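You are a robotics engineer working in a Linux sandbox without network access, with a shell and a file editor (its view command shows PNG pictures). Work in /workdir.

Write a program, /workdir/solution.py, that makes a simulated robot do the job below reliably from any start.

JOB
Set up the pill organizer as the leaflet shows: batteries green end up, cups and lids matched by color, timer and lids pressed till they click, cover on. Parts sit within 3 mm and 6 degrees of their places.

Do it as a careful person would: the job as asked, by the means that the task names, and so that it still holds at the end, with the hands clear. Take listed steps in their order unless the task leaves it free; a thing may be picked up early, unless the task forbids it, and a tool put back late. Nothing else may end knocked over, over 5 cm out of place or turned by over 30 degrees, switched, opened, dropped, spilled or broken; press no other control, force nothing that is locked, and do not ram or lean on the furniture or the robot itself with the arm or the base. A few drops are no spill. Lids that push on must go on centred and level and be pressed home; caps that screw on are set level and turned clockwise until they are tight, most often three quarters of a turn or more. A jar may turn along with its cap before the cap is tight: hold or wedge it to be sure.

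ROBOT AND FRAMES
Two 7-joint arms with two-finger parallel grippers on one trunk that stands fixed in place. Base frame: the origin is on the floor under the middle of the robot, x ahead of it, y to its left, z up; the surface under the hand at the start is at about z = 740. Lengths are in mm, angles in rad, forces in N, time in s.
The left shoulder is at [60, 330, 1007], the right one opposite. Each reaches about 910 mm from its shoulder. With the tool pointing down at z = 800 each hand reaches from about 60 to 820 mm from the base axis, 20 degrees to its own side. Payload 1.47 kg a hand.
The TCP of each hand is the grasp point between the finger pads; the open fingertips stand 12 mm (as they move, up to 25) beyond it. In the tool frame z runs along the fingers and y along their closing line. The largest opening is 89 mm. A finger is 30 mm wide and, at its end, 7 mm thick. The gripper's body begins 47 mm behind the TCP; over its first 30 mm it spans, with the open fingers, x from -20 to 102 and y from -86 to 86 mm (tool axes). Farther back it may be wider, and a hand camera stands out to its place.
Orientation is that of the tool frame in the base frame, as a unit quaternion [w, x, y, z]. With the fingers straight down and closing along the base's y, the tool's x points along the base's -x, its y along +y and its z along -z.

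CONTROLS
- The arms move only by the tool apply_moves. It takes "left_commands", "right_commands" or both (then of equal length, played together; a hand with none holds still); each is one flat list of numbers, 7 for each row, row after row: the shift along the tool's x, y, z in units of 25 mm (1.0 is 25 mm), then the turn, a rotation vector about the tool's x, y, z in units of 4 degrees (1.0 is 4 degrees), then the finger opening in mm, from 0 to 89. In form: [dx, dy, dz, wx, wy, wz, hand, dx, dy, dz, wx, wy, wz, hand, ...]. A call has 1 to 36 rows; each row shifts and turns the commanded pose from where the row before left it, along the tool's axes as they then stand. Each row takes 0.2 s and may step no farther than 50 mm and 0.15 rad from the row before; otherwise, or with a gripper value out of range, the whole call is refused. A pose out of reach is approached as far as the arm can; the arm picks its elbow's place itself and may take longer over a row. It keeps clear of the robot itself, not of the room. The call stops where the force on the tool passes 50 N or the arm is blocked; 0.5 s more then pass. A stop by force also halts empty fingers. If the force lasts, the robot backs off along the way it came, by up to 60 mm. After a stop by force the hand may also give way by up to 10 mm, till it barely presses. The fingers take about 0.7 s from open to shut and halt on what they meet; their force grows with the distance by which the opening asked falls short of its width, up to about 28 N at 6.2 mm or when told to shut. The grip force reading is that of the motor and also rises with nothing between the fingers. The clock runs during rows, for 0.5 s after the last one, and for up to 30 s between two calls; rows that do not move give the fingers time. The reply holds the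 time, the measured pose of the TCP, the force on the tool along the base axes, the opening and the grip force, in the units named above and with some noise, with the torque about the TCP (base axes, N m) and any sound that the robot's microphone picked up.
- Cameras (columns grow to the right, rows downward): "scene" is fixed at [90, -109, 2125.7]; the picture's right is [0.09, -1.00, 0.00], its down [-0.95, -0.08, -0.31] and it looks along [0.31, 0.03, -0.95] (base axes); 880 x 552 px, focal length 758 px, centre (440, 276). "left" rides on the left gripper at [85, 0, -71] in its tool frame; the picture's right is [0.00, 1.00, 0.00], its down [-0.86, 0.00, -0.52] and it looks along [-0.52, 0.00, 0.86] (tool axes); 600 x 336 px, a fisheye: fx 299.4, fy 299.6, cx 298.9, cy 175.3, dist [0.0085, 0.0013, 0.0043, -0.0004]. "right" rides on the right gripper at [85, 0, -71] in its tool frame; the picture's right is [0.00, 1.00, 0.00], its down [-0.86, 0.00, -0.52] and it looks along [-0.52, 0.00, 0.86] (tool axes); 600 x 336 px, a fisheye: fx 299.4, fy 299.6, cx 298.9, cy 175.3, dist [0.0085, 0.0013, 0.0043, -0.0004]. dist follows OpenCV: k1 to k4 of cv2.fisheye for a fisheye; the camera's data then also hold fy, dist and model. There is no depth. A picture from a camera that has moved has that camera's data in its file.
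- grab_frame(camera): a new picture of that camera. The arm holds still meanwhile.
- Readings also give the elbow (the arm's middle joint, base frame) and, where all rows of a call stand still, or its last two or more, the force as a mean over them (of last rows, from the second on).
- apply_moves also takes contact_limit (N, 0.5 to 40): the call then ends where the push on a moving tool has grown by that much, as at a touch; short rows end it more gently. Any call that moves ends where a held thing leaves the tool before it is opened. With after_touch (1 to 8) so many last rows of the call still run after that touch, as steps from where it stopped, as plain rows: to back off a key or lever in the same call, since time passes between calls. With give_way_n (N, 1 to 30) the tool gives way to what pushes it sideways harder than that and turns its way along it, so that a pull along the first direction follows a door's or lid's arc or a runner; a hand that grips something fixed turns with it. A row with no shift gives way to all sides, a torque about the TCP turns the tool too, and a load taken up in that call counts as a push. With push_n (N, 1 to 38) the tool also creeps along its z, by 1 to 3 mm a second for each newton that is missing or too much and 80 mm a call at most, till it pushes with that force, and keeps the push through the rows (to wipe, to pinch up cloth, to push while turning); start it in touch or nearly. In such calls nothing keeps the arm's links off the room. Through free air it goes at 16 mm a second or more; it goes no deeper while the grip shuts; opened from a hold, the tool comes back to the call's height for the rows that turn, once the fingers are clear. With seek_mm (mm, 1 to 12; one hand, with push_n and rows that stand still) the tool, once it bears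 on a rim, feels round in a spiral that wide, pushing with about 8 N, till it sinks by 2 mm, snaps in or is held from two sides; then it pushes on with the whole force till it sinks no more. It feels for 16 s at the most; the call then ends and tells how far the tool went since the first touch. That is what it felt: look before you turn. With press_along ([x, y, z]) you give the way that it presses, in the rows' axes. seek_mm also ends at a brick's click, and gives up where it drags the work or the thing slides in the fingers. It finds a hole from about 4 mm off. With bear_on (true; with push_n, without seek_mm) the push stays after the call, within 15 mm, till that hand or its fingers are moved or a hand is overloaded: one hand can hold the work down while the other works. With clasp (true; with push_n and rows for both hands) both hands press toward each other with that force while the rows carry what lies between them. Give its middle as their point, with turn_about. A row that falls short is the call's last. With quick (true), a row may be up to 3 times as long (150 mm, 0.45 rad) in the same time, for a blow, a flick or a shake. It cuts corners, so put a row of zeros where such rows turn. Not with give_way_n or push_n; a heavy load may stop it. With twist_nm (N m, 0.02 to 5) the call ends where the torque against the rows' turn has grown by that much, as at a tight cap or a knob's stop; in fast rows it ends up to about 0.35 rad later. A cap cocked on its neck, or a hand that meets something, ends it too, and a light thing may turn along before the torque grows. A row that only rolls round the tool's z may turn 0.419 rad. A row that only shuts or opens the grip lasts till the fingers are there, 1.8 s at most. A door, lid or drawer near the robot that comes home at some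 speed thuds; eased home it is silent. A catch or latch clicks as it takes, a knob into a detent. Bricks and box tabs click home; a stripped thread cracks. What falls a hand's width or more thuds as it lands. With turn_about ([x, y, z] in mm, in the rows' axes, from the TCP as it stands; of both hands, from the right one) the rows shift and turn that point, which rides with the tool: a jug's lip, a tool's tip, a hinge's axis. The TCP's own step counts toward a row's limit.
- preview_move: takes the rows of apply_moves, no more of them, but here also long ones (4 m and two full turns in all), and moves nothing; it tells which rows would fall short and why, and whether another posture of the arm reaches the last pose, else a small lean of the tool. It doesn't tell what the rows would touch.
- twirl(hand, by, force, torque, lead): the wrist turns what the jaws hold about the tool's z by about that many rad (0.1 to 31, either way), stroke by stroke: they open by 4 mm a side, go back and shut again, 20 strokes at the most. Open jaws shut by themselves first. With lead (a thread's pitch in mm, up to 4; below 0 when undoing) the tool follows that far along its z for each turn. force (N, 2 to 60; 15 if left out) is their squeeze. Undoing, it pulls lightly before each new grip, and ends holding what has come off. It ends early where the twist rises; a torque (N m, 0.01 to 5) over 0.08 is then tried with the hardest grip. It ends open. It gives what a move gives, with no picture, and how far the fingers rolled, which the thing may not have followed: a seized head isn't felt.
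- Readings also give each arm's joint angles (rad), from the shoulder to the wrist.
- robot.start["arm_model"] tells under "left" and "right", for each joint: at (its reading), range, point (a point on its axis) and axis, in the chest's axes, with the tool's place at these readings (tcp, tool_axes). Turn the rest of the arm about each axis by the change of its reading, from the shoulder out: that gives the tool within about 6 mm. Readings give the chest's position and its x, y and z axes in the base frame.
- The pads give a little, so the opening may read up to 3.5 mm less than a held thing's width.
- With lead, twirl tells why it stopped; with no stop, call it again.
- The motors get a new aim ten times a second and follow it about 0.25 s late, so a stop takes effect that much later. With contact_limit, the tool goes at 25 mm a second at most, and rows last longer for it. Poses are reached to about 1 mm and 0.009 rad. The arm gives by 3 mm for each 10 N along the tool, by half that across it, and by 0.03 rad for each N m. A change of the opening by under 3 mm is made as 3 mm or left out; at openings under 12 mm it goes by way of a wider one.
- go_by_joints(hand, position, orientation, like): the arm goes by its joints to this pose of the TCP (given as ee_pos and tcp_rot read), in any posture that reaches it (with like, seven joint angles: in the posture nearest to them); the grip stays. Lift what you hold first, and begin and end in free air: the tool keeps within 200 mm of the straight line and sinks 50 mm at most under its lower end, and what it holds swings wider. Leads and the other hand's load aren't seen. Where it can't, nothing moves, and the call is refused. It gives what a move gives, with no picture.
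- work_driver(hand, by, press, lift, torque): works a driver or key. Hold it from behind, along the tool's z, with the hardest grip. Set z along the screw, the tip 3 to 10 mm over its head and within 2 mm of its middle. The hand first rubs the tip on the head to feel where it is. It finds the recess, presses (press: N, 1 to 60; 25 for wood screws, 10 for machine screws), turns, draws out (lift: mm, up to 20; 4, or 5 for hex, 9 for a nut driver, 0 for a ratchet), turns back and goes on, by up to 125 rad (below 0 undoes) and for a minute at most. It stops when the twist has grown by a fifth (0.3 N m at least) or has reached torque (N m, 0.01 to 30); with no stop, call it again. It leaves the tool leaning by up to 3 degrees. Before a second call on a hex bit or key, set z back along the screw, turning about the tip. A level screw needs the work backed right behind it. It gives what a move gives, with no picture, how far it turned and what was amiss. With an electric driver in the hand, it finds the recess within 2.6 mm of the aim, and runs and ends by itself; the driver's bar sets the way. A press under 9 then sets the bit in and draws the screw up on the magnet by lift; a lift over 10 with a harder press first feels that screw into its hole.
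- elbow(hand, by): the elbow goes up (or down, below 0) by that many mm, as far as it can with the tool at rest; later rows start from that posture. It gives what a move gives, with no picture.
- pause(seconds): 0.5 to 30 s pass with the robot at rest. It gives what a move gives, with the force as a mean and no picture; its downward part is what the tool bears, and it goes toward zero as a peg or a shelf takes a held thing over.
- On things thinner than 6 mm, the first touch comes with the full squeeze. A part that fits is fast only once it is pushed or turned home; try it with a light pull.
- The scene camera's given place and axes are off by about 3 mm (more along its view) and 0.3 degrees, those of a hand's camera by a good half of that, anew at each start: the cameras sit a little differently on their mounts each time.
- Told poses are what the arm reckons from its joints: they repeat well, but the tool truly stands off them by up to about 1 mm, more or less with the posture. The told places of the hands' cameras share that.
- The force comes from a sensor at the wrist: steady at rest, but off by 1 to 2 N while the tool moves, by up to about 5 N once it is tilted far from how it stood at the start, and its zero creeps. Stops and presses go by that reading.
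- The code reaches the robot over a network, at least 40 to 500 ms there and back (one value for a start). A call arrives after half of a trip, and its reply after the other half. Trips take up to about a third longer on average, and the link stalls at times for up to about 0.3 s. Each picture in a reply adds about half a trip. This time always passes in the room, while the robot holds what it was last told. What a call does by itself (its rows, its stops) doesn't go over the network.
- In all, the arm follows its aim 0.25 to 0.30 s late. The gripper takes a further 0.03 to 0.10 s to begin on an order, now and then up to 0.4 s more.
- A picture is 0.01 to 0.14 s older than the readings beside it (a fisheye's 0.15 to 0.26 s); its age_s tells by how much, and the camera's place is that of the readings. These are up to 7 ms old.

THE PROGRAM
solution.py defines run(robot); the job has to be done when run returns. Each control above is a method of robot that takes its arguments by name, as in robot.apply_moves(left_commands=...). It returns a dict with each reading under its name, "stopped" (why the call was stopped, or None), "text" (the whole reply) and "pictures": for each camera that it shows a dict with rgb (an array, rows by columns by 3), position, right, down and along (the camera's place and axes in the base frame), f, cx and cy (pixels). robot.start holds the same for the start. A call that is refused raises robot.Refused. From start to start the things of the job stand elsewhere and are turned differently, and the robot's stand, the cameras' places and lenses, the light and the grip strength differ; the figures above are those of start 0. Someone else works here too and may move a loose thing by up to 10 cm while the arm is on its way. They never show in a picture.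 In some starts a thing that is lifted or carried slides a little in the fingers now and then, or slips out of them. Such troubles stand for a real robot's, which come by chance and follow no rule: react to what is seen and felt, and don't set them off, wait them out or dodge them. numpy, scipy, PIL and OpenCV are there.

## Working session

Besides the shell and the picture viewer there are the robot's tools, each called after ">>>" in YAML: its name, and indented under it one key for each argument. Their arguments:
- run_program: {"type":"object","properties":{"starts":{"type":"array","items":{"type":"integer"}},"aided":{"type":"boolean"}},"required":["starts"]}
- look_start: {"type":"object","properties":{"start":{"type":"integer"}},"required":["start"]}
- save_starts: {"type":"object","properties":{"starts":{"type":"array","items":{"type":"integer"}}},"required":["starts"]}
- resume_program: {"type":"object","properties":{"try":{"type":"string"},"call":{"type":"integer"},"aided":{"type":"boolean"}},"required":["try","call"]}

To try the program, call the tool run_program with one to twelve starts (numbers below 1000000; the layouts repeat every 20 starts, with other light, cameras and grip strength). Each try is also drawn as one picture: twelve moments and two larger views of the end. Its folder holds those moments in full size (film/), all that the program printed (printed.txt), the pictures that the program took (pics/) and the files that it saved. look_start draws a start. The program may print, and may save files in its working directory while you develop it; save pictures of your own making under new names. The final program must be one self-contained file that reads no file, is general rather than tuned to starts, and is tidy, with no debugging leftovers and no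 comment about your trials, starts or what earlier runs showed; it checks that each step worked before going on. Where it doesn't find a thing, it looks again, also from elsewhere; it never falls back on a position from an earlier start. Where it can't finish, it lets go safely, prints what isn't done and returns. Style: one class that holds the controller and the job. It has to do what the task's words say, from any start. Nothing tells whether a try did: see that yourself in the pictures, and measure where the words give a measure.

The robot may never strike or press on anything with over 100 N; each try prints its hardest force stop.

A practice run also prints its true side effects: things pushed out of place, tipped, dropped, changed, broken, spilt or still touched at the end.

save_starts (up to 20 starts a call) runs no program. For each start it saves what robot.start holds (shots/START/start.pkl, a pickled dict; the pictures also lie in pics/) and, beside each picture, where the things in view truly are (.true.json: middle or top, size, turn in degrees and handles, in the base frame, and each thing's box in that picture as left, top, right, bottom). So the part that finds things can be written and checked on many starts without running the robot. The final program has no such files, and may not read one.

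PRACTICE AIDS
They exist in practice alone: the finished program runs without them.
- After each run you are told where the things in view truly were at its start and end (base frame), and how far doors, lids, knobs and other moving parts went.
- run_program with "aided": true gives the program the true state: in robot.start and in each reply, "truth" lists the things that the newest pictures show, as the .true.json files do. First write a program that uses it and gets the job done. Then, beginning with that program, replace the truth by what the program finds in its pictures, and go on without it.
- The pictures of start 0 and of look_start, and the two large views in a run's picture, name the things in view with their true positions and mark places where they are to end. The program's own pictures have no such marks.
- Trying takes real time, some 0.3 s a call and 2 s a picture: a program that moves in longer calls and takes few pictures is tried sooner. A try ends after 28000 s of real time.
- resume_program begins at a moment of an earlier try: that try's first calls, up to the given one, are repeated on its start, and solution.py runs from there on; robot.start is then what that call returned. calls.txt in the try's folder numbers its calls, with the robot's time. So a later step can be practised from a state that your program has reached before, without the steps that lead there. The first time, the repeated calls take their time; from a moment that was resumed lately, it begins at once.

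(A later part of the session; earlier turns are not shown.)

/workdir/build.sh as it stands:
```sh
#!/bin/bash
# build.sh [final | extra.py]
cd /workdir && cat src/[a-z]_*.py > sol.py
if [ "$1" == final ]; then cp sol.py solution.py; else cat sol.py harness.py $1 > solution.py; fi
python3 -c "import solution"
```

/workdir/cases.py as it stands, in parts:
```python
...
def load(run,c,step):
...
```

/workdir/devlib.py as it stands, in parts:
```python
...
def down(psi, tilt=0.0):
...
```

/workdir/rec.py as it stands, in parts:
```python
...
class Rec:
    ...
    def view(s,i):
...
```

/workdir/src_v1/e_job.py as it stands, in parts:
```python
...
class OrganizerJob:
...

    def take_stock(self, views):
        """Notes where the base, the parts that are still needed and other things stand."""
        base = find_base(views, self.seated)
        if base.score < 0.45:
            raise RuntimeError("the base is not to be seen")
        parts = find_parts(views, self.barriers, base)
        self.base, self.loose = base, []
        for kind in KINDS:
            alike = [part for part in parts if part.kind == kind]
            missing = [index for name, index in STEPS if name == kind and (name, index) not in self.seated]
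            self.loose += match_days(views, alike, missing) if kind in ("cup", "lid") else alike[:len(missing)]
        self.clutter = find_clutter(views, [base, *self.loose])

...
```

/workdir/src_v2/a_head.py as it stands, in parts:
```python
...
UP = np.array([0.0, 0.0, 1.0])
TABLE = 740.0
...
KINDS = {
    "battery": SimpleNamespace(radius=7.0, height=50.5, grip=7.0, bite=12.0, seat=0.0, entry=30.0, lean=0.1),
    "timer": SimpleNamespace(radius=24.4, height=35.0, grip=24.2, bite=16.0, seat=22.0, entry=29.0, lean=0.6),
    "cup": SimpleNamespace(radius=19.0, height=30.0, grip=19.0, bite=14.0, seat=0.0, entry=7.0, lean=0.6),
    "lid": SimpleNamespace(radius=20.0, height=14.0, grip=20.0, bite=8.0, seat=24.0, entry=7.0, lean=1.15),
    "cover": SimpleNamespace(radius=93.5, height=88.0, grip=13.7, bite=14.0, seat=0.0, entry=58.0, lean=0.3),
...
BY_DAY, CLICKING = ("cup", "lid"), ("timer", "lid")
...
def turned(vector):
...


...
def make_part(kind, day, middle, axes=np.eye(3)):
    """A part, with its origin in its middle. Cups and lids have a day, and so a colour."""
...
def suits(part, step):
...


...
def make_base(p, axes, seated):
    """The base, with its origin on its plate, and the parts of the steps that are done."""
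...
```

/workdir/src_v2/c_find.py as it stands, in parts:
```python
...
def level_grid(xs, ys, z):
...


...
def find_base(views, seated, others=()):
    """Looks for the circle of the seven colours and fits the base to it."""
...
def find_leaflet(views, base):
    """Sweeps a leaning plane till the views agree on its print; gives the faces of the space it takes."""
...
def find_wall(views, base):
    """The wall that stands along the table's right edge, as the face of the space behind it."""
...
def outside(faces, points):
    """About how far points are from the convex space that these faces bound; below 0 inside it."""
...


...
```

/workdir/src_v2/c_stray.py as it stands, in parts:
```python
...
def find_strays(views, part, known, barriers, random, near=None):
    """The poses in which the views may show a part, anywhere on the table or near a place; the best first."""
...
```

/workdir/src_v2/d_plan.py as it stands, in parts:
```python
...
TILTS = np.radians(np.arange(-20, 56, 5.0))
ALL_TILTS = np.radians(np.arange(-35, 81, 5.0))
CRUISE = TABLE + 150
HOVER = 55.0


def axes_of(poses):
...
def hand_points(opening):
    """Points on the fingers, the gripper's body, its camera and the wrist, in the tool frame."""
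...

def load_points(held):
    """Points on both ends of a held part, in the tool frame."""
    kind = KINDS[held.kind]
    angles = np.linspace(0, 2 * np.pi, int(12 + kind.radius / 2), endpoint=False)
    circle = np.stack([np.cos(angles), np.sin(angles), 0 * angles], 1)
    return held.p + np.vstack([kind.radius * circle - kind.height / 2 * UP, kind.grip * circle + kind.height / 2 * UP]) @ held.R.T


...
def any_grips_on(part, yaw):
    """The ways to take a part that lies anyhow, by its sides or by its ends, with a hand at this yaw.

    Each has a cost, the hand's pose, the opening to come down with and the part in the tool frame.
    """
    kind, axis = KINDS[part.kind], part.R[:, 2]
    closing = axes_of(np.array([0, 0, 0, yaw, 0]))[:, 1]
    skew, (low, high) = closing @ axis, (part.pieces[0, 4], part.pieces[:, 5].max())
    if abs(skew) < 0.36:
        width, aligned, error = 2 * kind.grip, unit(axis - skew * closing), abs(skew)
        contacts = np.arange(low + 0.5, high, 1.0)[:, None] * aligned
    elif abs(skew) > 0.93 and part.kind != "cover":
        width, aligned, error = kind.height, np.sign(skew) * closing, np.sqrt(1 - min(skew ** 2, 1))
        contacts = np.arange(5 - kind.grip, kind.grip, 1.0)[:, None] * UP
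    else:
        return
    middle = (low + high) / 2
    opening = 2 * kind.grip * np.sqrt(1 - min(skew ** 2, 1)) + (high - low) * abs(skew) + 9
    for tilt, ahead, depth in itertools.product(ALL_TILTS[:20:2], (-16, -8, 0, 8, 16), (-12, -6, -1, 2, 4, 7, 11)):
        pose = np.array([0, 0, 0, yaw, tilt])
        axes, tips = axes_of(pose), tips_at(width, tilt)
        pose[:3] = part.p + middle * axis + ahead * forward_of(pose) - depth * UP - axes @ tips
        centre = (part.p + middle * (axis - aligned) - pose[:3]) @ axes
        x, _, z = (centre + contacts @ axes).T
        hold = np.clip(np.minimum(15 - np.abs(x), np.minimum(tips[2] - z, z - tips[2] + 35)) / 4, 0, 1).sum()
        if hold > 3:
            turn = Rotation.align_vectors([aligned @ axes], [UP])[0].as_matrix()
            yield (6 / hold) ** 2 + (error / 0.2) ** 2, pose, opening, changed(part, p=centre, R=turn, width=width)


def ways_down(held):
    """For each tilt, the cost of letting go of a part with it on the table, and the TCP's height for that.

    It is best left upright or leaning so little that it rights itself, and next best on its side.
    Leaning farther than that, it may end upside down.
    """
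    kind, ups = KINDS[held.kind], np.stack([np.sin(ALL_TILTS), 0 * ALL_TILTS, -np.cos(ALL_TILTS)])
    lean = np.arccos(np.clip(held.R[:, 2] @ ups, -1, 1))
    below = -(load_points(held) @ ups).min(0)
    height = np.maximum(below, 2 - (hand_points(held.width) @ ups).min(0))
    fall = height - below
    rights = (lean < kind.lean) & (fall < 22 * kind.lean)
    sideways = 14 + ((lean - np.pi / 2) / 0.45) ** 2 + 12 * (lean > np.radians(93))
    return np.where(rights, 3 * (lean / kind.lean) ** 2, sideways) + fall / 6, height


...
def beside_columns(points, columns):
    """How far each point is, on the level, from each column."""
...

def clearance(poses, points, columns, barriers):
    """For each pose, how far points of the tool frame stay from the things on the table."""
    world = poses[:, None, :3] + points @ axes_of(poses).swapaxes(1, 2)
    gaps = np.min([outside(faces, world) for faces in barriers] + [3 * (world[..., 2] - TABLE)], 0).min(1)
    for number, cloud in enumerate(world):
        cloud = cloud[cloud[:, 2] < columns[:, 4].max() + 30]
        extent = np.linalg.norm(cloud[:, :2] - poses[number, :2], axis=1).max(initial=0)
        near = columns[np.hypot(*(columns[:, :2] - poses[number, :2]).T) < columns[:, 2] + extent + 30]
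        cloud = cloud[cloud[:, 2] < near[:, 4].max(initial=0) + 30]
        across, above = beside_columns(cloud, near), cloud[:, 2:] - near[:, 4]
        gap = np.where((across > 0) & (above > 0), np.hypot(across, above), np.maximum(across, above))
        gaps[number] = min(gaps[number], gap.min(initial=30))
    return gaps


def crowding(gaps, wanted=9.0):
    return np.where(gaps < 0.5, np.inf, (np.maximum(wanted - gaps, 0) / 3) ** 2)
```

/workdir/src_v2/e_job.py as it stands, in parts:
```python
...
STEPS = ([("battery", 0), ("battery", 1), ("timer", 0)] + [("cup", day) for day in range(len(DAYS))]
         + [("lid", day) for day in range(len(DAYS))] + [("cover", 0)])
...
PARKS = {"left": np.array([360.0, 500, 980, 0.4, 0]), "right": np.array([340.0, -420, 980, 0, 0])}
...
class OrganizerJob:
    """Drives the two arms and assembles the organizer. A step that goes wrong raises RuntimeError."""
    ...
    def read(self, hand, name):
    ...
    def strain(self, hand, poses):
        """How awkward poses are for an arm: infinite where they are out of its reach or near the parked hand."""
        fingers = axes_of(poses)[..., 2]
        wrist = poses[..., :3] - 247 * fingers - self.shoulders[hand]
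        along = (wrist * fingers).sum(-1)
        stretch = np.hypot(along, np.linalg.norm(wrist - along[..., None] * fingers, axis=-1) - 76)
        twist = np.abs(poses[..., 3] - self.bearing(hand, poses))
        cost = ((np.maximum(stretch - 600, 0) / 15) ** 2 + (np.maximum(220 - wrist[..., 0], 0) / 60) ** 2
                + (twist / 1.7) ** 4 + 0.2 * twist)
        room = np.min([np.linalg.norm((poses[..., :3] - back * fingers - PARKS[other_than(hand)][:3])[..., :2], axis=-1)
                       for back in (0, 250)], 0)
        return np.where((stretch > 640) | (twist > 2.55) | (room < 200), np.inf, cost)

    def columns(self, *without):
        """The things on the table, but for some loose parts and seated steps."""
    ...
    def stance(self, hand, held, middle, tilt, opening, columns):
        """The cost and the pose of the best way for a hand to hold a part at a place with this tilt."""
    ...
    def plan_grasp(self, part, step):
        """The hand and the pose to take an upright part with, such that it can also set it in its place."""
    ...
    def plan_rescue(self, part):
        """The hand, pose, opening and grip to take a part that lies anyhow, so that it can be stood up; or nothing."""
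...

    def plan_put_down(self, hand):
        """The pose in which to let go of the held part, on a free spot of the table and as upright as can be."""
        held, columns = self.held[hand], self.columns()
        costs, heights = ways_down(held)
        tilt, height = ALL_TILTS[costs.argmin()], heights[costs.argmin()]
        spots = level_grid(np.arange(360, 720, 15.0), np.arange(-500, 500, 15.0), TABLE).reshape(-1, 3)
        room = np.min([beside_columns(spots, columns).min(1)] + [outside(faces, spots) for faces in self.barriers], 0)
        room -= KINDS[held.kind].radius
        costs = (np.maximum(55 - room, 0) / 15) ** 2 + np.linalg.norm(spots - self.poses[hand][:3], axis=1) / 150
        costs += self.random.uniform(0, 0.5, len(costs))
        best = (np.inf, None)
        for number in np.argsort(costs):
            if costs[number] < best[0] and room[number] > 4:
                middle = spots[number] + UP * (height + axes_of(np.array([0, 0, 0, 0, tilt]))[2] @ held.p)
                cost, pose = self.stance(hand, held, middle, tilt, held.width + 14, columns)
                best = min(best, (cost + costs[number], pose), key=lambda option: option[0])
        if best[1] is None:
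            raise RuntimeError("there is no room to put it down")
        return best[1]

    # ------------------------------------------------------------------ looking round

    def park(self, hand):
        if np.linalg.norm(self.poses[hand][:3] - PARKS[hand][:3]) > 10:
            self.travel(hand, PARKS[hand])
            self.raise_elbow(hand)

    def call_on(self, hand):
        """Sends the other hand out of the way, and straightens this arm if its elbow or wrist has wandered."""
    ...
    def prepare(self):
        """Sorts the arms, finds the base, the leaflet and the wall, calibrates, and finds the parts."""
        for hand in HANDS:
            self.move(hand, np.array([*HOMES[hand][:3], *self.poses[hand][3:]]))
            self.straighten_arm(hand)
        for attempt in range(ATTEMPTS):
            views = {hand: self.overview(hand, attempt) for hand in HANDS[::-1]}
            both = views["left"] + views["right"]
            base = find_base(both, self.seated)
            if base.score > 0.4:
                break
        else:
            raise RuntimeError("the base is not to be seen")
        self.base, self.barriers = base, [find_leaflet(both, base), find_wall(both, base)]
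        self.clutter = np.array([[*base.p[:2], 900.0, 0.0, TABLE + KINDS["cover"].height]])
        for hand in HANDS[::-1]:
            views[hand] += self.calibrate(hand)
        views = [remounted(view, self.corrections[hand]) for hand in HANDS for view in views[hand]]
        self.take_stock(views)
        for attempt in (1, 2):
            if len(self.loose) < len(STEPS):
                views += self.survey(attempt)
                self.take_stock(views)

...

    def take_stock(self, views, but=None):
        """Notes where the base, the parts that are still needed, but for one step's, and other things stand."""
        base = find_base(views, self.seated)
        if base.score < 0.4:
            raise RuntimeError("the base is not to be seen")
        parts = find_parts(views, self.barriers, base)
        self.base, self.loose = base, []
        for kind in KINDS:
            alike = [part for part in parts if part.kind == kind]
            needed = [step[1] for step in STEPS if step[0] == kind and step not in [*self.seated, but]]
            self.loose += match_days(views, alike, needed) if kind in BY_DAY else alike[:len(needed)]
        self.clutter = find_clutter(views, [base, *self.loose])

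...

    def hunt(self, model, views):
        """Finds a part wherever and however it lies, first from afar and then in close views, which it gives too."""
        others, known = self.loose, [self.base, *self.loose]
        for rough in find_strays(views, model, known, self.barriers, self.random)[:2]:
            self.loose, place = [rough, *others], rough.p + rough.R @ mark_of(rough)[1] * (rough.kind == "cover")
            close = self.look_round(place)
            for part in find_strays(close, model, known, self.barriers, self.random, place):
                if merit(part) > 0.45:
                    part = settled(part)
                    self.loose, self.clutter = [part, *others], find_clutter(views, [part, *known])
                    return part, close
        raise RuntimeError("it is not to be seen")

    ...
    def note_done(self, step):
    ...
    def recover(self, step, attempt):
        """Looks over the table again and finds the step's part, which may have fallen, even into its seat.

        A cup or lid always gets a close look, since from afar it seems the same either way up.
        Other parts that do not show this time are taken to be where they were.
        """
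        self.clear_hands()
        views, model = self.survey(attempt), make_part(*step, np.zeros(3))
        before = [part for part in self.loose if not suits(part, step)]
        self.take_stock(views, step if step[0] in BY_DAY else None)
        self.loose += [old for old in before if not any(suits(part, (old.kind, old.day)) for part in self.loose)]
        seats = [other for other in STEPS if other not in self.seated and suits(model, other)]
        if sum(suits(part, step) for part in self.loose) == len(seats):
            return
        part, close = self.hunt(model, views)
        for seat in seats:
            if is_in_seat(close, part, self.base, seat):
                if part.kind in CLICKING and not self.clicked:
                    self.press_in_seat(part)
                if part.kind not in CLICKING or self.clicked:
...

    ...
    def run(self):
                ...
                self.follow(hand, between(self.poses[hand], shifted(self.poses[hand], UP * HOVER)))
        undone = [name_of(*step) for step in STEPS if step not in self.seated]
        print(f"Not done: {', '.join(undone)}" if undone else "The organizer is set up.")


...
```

```bash
cd /workdir; python3 - <<'E'
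import re
def sub(f,a,b):
    s=open(f).read(); assert s.count(a)==1,(f,a,s.count(a)); open(f,'w').write(s.replace(a,b))
f='src/d_plan.py'
sub(f,'''ALL_TILTS = np.radians(np.arange(-35, 81, 5.0))
CRUISE = TABLE + 150
HOVER = 55.0
''','''ALL_TILTS = np.radians(np.arange(-35, 66, 5.0))
CRUISE = TABLE + 150
HOVER = 55.0

# The wrist's joint lies behind the TCP and off the tool's axis, to whichever side the arm puts it.
WRIST_BEHIND, WRIST_ASIDE, WRIST_RADIUS = 247.0, 76.0, 72.0
''')
sub(f,'''def load_points(held):''','''def wrist_level(tilt):
    """How high the underside of the wrist's joint is over the TCP, at the least."""
    return WRIST_BEHIND * np.cos(tilt) - WRIST_ASIDE * np.abs(np.sin(tilt)) - WRIST_RADIUS


def load_points(held):''')
sub(f,'''    height = np.maximum(below, 2 - (hand_points(held.width) @ ups).min(0))
''','''    height = np.max([below, 2 - (hand_points(held.width) @ ups).min(0), 12 - wrist_level(ALL_TILTS)], 0)
''')
sub(f,'''    """For each pose, how far points of the tool frame stay from the things on the table."""
    world = poses[:, None, :3] + points @ axes_of(poses).swapaxes(1, 2)
    gaps = np.min([outside(faces, world) for faces in barriers] + [3 * (world[..., 2] - TABLE)], 0).min(1)
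''','''    """For each pose, how far points of the tool frame and the wrist's joint stay from the things on the table."""
    axes = axes_of(poses)
    world, wrists = poses[:, None, :3] + points @ axes.swapaxes(1, 2), poses[:, :3] - WRIST_BEHIND * axes[..., 2]
    beneath = np.where(beside_columns(wrists, columns) < WRIST_ASIDE + WRIST_RADIUS, columns[:, 4], TABLE).max(1)
    gaps = np.min([outside(faces, world) for faces in barriers] + [3 * (world[..., 2] - TABLE)], 0).min(1)
    gaps = np.minimum(gaps, poses[:, 2] + wrist_level(poses[:, 4]) - beneath - 5)
''')
sub(f,'itertools.product(ALL_TILTS[:20:2], (-16','itertools.product(ALL_TILTS[:-1], (-16')
f='src/e_job.py'
sub(f,'poses[..., :3] - 247 * fingers - self','poses[..., :3] - WRIST_BEHIND * fingers - self')
sub(f,'axis=-1) - 76)','axis=-1) - WRIST_ASIDE)')
sub(f,'for back in (0, 250)], 0)','for back in (0, WRIST_BEHIND)], 0)')
sub(f,'''    def take_stock(self, views, but=None):
        """Notes where the base, the parts that are still needed, but for one step's, and other things stand."""''','''    def take_stock(self, views):
        """Notes where the base, the parts that are still needed and other things stand."""''')
sub(f,'step not in [*self.seated, but]]','step not in self.seated]')
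sub(f,'''    def hunt(self, model, views):
        """Finds a part wherever and however it lies, first from afar and then in close views, which it gives too."""
        others, known = self.loose, [self.base, *self.loose]
        for rough in find_strays(views, model, known, self.barriers, self.random)[:2]:
''','''    def hunt(self, model, views, likely):
        """Finds a part wherever and however it lies, first from afar and then in close views, which it gives too."""
        others = [part for part in self.loose if not any(part is guess for guess in likely)]
        known = [self.base, *others]
        for rough in likely + find_strays(views, model, known, self.barriers, self.random)[:2]:
''')
sub(f,'''        A cup or lid always gets a close look, since from afar it seems the same either way up.
''','''        It gets a close look unless it clearly stands upright, which a cup or lid never shows from afar.
''')
sub(f,'self.take_stock(views, step if step[0] in BY_DAY else None)','self.take_stock(views)')
sub(f,'''        if sum(suits(part, step) for part in self.loose) == len(seats):
            return
        part, close = self.hunt(model, views)
''','''        likely = [part for part in self.loose if suits(part, step)][len(seats) - 1:]
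        if likely and likely[0].score > 0.7 and step[0] not in BY_DAY and attempt % 2 == 0:
            return
        part, close = self.hunt(model, views, likely)
''')
E
./build.sh; cat > mkworld.py <<'E'
# cache of planning states per layout
from rec import *
import sys
from multiprocessing import Pool
def job(run):
    R=Rec(run); m=re.search(r'#(\d+)\s+> take_stock',R.log); c=int(m[1]); vs=[R.view(i) for i in [p for p in R.pics if p<=c][-14:]]
    class Rb: start=R.start
    j=OrganizerJob(Rb); base=find_base(vs,[]); j.barriers=[find_leaflet(vs,base),find_wall(vs,base)]; j.take_stock(vs)
    pickle.dump(dict(start=R.start,base=j.base,loose=j.loose,barriers=j.barriers,clutter=j.clutter),open('snaps/w_%s.pkl'%run,'wb')); print(run,len(j.loose),flush=True)
if __name__=='__main__': Pool(2).map(job,sys.argv[1:],1)
E
time python3 mkworld.py $(ls runs | grep -E "^02[01]")
```

```text
020_start20 18
020_start21 18
020_start23 18
020_start22 18
020_start25 18
020_start24 18
020_start27 18
020_start26 18
020_start28 18
020_start29 18
020_start31 18
020_start30 18
021_start13 18
021_start11 18
021_start14 18
021_start15 18
021_start16 18
021_start17 18
021_start19 18
021_start18 18
021_start3 18
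021_start4 18
021_start8 18
021_start9 18
real	4m59.567s
user	9m39.908s
sys	0m5.009s
```

```bash
cd /workdir; cat > t32.py <<'E'
# kinematic rehearsal of the rescue planner
from dv import *
import sys
from multiprocessing import Pool
def world(f):
    w=pickle.load(open(f,'rb'))
    class Rb: start=w.pop('start')
    j=OrganizerJob(Rb); vars(j).update(w); j.poses=dict(PARKS); return j
def lying(kind,day,xy,yaw,upside=False):
    k=KINDS[kind]
    if upside: return make_part(kind,day,(*xy,TABLE+k.height/2),turned(UP*yaw)*[1,-1,-1])
    return make_part(kind,day,(*xy,TABLE+k.radius),turned(UP*yaw)@turned([0,np.pi/2,0]))
def trial(a):
    f,kind,upside,seed=a; j=world(f); rnd=np.random.default_rng(seed)
    n={'battery':rnd.integers(2),'timer':2,'cup':3+rnd.integers(7),'lid':10+rnd.integers(7)}[kind]; step=STEPS[n]
    for s in STEPS[:n+1]:
        p=next(p for p in j.loose if suits(p,s)); j.loose=[o for o in j.loose if o is not p]
    origin=p.p; j.seated=STEPS[:n]; j.base=make_base(j.base.p,j.base.R,j.seated)
    while True:
        xy=(origin+(j.base.p-origin)*rnd.uniform(0,1))[:2]+rnd.normal(0,45,2); P=np.array([[*xy,TABLE]])
        if min(beside_columns(P,j.columns()).min(),*[outside(f_,P)[0] for f_ in j.barriers])>28 and xy[0]>300: break
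    part=lying(kind,step[1],xy,rnd.uniform(0,7),upside); hist=[]; t=time.time()
    for k in range(5):
        j.loose=[part]+j.loose; plan=j.plan_rescue(part); j.loose=j.loose[1:]
        if not plan: hist.append('noplan'); break
        hand,pose,opening,held=plan; j.held[hand]=held; j.poses[hand]=pose
        try: down=j.plan_put_down(hand)
        except RuntimeError: hist.append('noroom'); break
        j.held[hand]=None; A=axes_of(down); p=down[:3]+A@held.p; R=A@held.R; lean=np.arccos(np.clip(R[2,2],-1,1))
        fall=(down[:3]+load_points(held)@A.T)[:,2].min()-TABLE
        hist.append('%s%.0f>%.0f l%.0f f%.0f @%.0f,%.0f'%(hand[0],np.degrees(pose[4]),np.degrees(down[4]),np.degrees(lean),fall,p[0],p[1]))
        if lean<KINDS[kind].lean: hist.append('UP'); break
        part=lying(kind,step[1],p[:2],np.arctan2(R[1,2],R[0,2]),lean>2.2)
    return kind,upside,np.round(xy),hist,time.time()-t
if __name__=='__main__':
    fs=sorted(glob.glob('snaps/w_*.pkl')); N=int(sys.argv[1])
    cases=[c for c in (('battery',0),('timer',0),('timer',1),('cup',0),('cup',1),('lid',0),('lid',1)) if len(sys.argv)<3 or c[0] in sys.argv[2:]]
    out=Pool(2).map(trial,[(fs[i%len(fs)],k,u,i) for k,u in cases for i in range(N)],1)
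    for c in cases:
        rs=[o for o in out if o[:2]==c]
        print(c,'steps',[len(o[3])-1 if o[3][-1]=='UP' else 'X' for o in rs],'t %.0f'%np.mean([o[4] for o in rs]))
        for o in rs[:2]+[o for o in rs[2:] if o[3][-1]!='UP' or len(o[3])>3+c[1]]: print('    ',o[2],o[3])
E
time python3 t32.py 16
```

```text
Still running in the background as job /tmp/bash_jobs.1000/b422bd89c109 (pid 7206).
```

```bash
cat /tmp/bash_jobs.1000/b422bd89c109/std*
```

```text
real	20m33.177s
user	39m11.218s
sys	0m3.124s
('battery', 0) steps [1, 1, 1, 1, 'X', 1, 1, 1, 1, 1, 1, 1, 1, 1, 1, 'X'] t 22
     [535. 190.] ['l-30>60 l0 f0 @555,355', 'UP']
     [390. 231.] ['r-35>55 l0 f0 @390,55', 'UP']
     [673.  54.] ['l0>0 l90 f0 @645,115', 'l0>0 l90 f0 @645,115', 'l0>0 l90 f0 @645,115', 'l0>0 l90 f0 @645,115', 'l0>0 l90 f0 @645,115']
     [515.   7.] ['noroom']
('timer', 0) steps [1, 1, 'X', 1, 1, 1, 1, 1, 1, 1, 1, 'X', 'X', 1, 1, 1] t 23
     [ 627. -517.] ['r-15>60 l15 f0 @390,-200', 'UP']
     [ 476. -301.] ['r50>-35 l5 f0 @435,-320', 'UP']
     [ 675. -501.] ['r-15>-35 l90 f0 @450,-335', 'noroom']
     [ 581. -428.] ['noroom']
     [ 606. -424.] ['noroom']
('timer', 1) steps [2, 2, 'X', 2, 2, 2, 2, 2, 2, 2, 2, 2, 2, 2, 2, 2] t 35
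     [ 627. -517.] ['r55>-35 l90 f0 @540,-500', 'r50>-35 l5 f-0 @540,-500', 'UP']
     [ 476. -301.] ['r55>-35 l90 f0 @435,-320', 'r45>-35 l10 f0 @390,-335', 'UP']
     [ 675. -501.] ['r-10>60 l110 f0 @480,-335', 'noroom']
('cup', 0) steps [1, 1, 1, 1, 1, 1, 1, 1, 1, 1, 1, 1, 1, 1, 1, 1] t 12
     [374.  54.] ['r-25>60 l5 f0 @465,250', 'UP']
     [472. 239.] ['l50>-35 l5 f0 @435,250', 'UP']
('cup', 1) steps [2, 2, 2, 2, 2, 2, 2, 2, 2, 2, 2, 2, 2, 2, 2, 2] t 29
     [374.  54.] ['l55>-35 l90 f0 @360,85', 'l60>-30 l0 f-0 @375,115', 'UP']
     [472. 239.] ['l55>-35 l90 f0 @435,250', 'l45>-35 l10 f0 @420,250', 'UP']
('lid', 0) steps [1, 1, 1, 1, 1, 1, 1, 1, 1, 1, 1, 1, 1, 1, 1, 1] t 10
     [ 415. -427.] ['r-15>60 l15 f0 @555,-500', 'UP']
     [363. -35.] ['l20>-35 l35 f0 @360,-50', 'UP']
('lid', 1) steps [2, 2, 2, 2, 2, 2, 2, 2, 2, 2, 2, 2, 2, 2, 2, 2] t 24
     [ 415. -427.] ['r-30>60 l90 f4 @585,-485', 'r-15>60 l15 f0 @585,-500', 'UP']
     [363. -35.] ['l-30>60 l90 f4 @360,-50', 'l-15>60 l15 f0 @375,-65', 'UP']
```

```bash
cd /workdir; python3 - <<'E'
import re
def sub(f,a,b):
    s=open(f).read(); assert s.count(a)==1,(f,a,s.count(a)); open(f,'w').write(s.replace(a,b))
f='src/d_plan.py'
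sub(f,'''# The wrist's joint lies behind the TCP and off the tool's axis, to whichever side the arm puts it.
WRIST_BEHIND, WRIST_ASIDE, WRIST_RADIUS = 247.0, 76.0, 72.0
''','''# The wrist's joint is a ball behind the TCP and off the tool's axis, to whichever side the arm puts it.
WRIST_BEHIND, WRIST_ASIDE, WRIST_RADIUS = 247.0, 76.0, 78.0
WRIST_PLACES = np.array([turned(UP * k * np.pi / 8) @ [WRIST_ASIDE, 0, -WRIST_BEHIND] for k in range(16)])
''')
s=open(f).read()
s=re.sub(r'def wrist_level\(tilt\):.*?\n\n\n','',s,flags=re.S)
s=s.replace('''    height = np.max([below, 2 - (hand_points(held.width) @ ups).min(0), 12 - wrist_level(ALL_TILTS)], 0)
''','''    height = np.max([below, 2 - (hand_points(held.width) @ ups).min(0), 6 + WRIST_RADIUS - (WRIST_PLACES @ ups).min(0)], 0)
''')
a=s.index('def clearance('); b=s.index('def crowding(')
s=s[:a]+'''def distance_to(columns, points, most):
    """How near points come to the columns, if that is nearer than some distance."""
    points = points[points[:, 2] < columns[:, 4].max() + most]
    if not len(points):
        return most
    middle = points[:, :2].mean(0)
    extent = np.linalg.norm(points[:, :2] - middle, axis=1).max()
    near = columns[np.hypot(*(columns[:, :2] - middle).T) < columns[:, 2] + extent + most]
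    points = points[points[:, 2] < near[:, 4].max(initial=0) + most]
    across, above = beside_columns(points, near), points[:, 2:] - near[:, 4]
    return np.where((across > 0) & (above > 0), np.hypot(across, above), np.maximum(across, above)).min(initial=most)


def clearance(poses, points, columns, barriers):
    """For each pose, how far points of the tool frame and the wrist's joint stay from the things on the table."""
    clouds, wrists = (poses[:, None, :3] + local @ axes_of(poses).swapaxes(1, 2) for local in (points, WRIST_PLACES))
    return np.min([*(outside(faces, clouds).min(1) for faces in barriers),
                   3 * (clouds[..., 2].min(1) - TABLE), wrists[..., 2].min(1) - TABLE - WRIST_RADIUS,
                   [distance_to(columns, cloud, 30) for cloud in clouds],
                   [distance_to(columns, wrist, 30 + WRIST_RADIUS) - WRIST_RADIUS for wrist in wrists]], 0)


'''+s[b:]
open(f,'w').write(s)
f='src/e_job.py'
s=open(f).read()
a=s.index('    def plan_put_down('); b=s.index('    # ------------------------------------------------------------------ looking round')
s=s[:a]+'''    def plan_put_down(self, hand):
        """The pose in which to let go of the held part, as upright as can be and on a spot that is easy to get at."""
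        held, columns = self.held[hand], self.columns()
        spots = level_grid(np.arange(360, 720, 20.0), np.arange(-500, 500, 20.0), TABLE).reshape(-1, 3)
        room = np.min([beside_columns(spots, columns).min(1)] + [outside(faces, spots) for faces in self.barriers], 0)
        room -= KINDS[held.kind].radius
        costs = ((np.maximum(70 - room, 0) / 20) ** 2 + np.linalg.norm(spots - self.poses[hand][:3], axis=1) / 150
                 + np.maximum(spots[:, 0] - 520, 0) / 40 + self.random.uniform(0, 1, len(spots)))
        best, order = (np.inf, None), np.argsort(costs)
        for awkward, height, tilt in sorted(zip(*ways_down(held), ALL_TILTS)):
            for number in order[room[order] > 4]:
                if awkward + costs[number] < best[0]:
                    middle = spots[number] + UP * (height + axes_of(np.array([0, 0, 0, 0, tilt]))[2] @ held.p)
                    cost, pose = self.stance(hand, held, middle, tilt, held.width + 14, columns)
                    best = min(best, (awkward + costs[number] + cost, pose), key=lambda option: option[0])
        if best[1] is None:
            raise RuntimeError("there is no room to put it down")
        return best[1]

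'''+s[b:]
open(f,'w').write(s)
E
./build.sh; time timeout 570 python3 t32.py 16 battery timer
```

```text
('battery', 0) steps [1, 1, 1, 1, 2, 1, 1, 1, 1, 1, 1, 1, 1, 1, 1, 1] t 7
     [535. 190.] ['r55>-35 l0 f0 @360,-120', 'UP']
     [390. 231.] ['r-35>55 l0 f0 @420,220', 'UP']
('timer', 0) steps [1, 1, 2, 1, 1, 1, 1, 1, 1, 1, 1, 1, 1, 1, 1, 1] t 10
     [ 627. -517.] ['r-15>55 l20 f0 @560,-500', 'UP']
     [ 476. -301.] ['r50>-35 l5 f0 @360,-340', 'UP']
('timer', 1) steps [2, 2, 2, 2, 2, 2, 2, 2, 2, 2, 2, 2, 2, 2, 2, 2] t 23
     [ 627. -517.] ['r55>-35 l90 f0 @540,-500', 'r50>-35 l5 f-0 @520,-500', 'UP']
     [ 476. -301.] ['r55>-35 l90 f0 @360,-340', 'r30>-35 l25 f0 @360,-360', 'UP']
real	5m28.897s
user	10m32.250s
sys	0m0.881s
```

```bash
cd /workdir; cat src_v2/[a-z]_*.py > sol_v2.py; cat > t33.py <<'E'
from dv import *
import sol_v2
from multiprocessing import Pool
def trial(f):
    res=[]
    for M in (sol,sol_v2):
        w=pickle.load(open(f,'rb'))
        class Rb: start=w.pop('start')
        j=M.OrganizerJob(Rb); vars(j).update(w); j.poses=dict(PARKS); out=[]
        for step in STEPS:
            p=next(p for p in j.loose if suits(p,step)); h,pose=j.plan_grasp(p,step); out.append((h,pose)); j.loose=[o for o in j.loose if o is not p]; j.note_done(step)
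        res.append(out)
    print(f,[(s,a,b) for s,a,b in zip(STEPS,*res) if a[0]!=b[0] or a[0] is None or np.abs(a[1]-b[1]).max()>1e-6],'maxtilt %.0f'%max(np.degrees(a[1][4]) for a in res[0] if a[0]),flush=True)
if __name__=='__main__': Pool(2).map(trial,sorted(glob.glob('snaps/w_*.pkl')),1)
E
time timeout 570 python3 t33.py
```

```text
snaps/w_020_start21.pkl [] maxtilt 10
snaps/w_020_start20.pkl [] maxtilt 10
snaps/w_020_start22.pkl [] maxtilt 20
snaps/w_020_start23.pkl [] maxtilt 10
snaps/w_020_start24.pkl [] maxtilt 20
snaps/w_020_start26.pkl [] maxtilt 10
snaps/w_020_start25.pkl [] maxtilt 20
snaps/w_020_start27.pkl [] maxtilt 10
snaps/w_020_start29.pkl [] maxtilt 10
snaps/w_020_start28.pkl [] maxtilt 25
snaps/w_020_start30.pkl [] maxtilt 30
snaps/w_021_start11.pkl [] maxtilt 10
snaps/w_020_start31.pkl [] maxtilt 10
snaps/w_021_start13.pkl [] maxtilt 15
snaps/w_021_start14.pkl [] maxtilt 10
snaps/w_021_start15.pkl [] maxtilt 20
snaps/w_021_start16.pkl [] maxtilt 45
snaps/w_021_start18.pkl [] maxtilt 15
snaps/w_021_start17.pkl [] maxtilt 10
snaps/w_021_start19.pkl [] maxtilt 10
snaps/w_021_start3.pkl [] maxtilt 10
snaps/w_021_start4.pkl [] maxtilt 20
snaps/w_021_start8.pkl [] maxtilt 25
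snaps/w_021_start9.pkl [] maxtilt 10
real	0m53.212s
user	1m38.838s
sys	0m1.348s
```

```bash
cd /workdir; cat summ.py; ./build.sh x_drop.py
```

```text
import re,sys,numpy as np
num=lambda s:np.array(re.findall(r'-?\d+\.?\d*',s),float)
f1=lambda a:','.join('%.1f'%v for v in a)
for run in sys.argv[1:]:
    txt=open(f'runs/{run}/log.txt').read(); print('==',run); out=[]; g=None; ins=False
    for l in txt.split('\n'):
        m=re.match(r'\s*(\S+) #(\d+)\s+(.*)',l)
        if not m: continue
        c,s=m[2],m[3]
        if s.startswith(('> fit_part','> recover')):
            print(' '.join(out)); out=['#'+c,('R ' if 'recover' in s else '')+re.sub(r'.*\(\((\w{3})\w*, (\d).*',r'\1\2',s)]; g=None; ins=False
        elif s.startswith('< plan_grasp') and 'None' not in s: out+=[s[14],'t%.0f'%np.degrees(num(s)[4])]
        elif s.startswith('held'): m=re.search(r'\[(.*?)\] l\S+ s(\S+)/',s); out+=['h'+f1(num(m[1]))+'/'+m[2][1:]]
        elif s.startswith('> seat'): g=num(s); g=g[:5]; out+=['y%.0f'%np.degrees(g[3])]
        elif s.startswith('< seat'): out+=[] if 'True' in s else ['NOT']
        elif s.startswith('> let_go'): g=None
        elif s.startswith('> inspect'): ins=True
        elif ins and s.startswith('fit') and 'base' not in s: m=re.search(r' s(\S+)/\d+ d \[(.*?)\]',s); out+=['I%s/%.1f'%(m[1][1:],np.hypot(*num(m[2])[:2]))]; ins=False
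        elif s.startswith('. apply') and g is not None and '{' in s:
            m=re.search(r"\{'(\w+)': ([\d.]+).*?\} \[(.*?)\]",s); d=num(m[3])-g[:3]; cs,sn=np.cos(g[3]),np.sin(g[3])
            out+=[('S' if m[1]=='push_n' else 'L')+m[2].split('.')[0]+'('+f1([cs*d[0]+sn*d[1],sn*d[0]-cs*d[1],d[2]])+')'+('*' if 'heard' in s else '')]
        elif s.startswith('pose'): out+=['|'+re.sub(r'\s+',' ',s.split(']',1)[1])]
        elif s.startswith(('< plan_rescue','< plan_put_down','> press_in_seat')): out+=[re.sub(r'\s+',' ',s[2:90])]
        elif re.match(r'!\s+(fit_part|recover)',s): out+=['!!'+s.split('Error(')[-1][:70]]
    print(' '.join(out))
```

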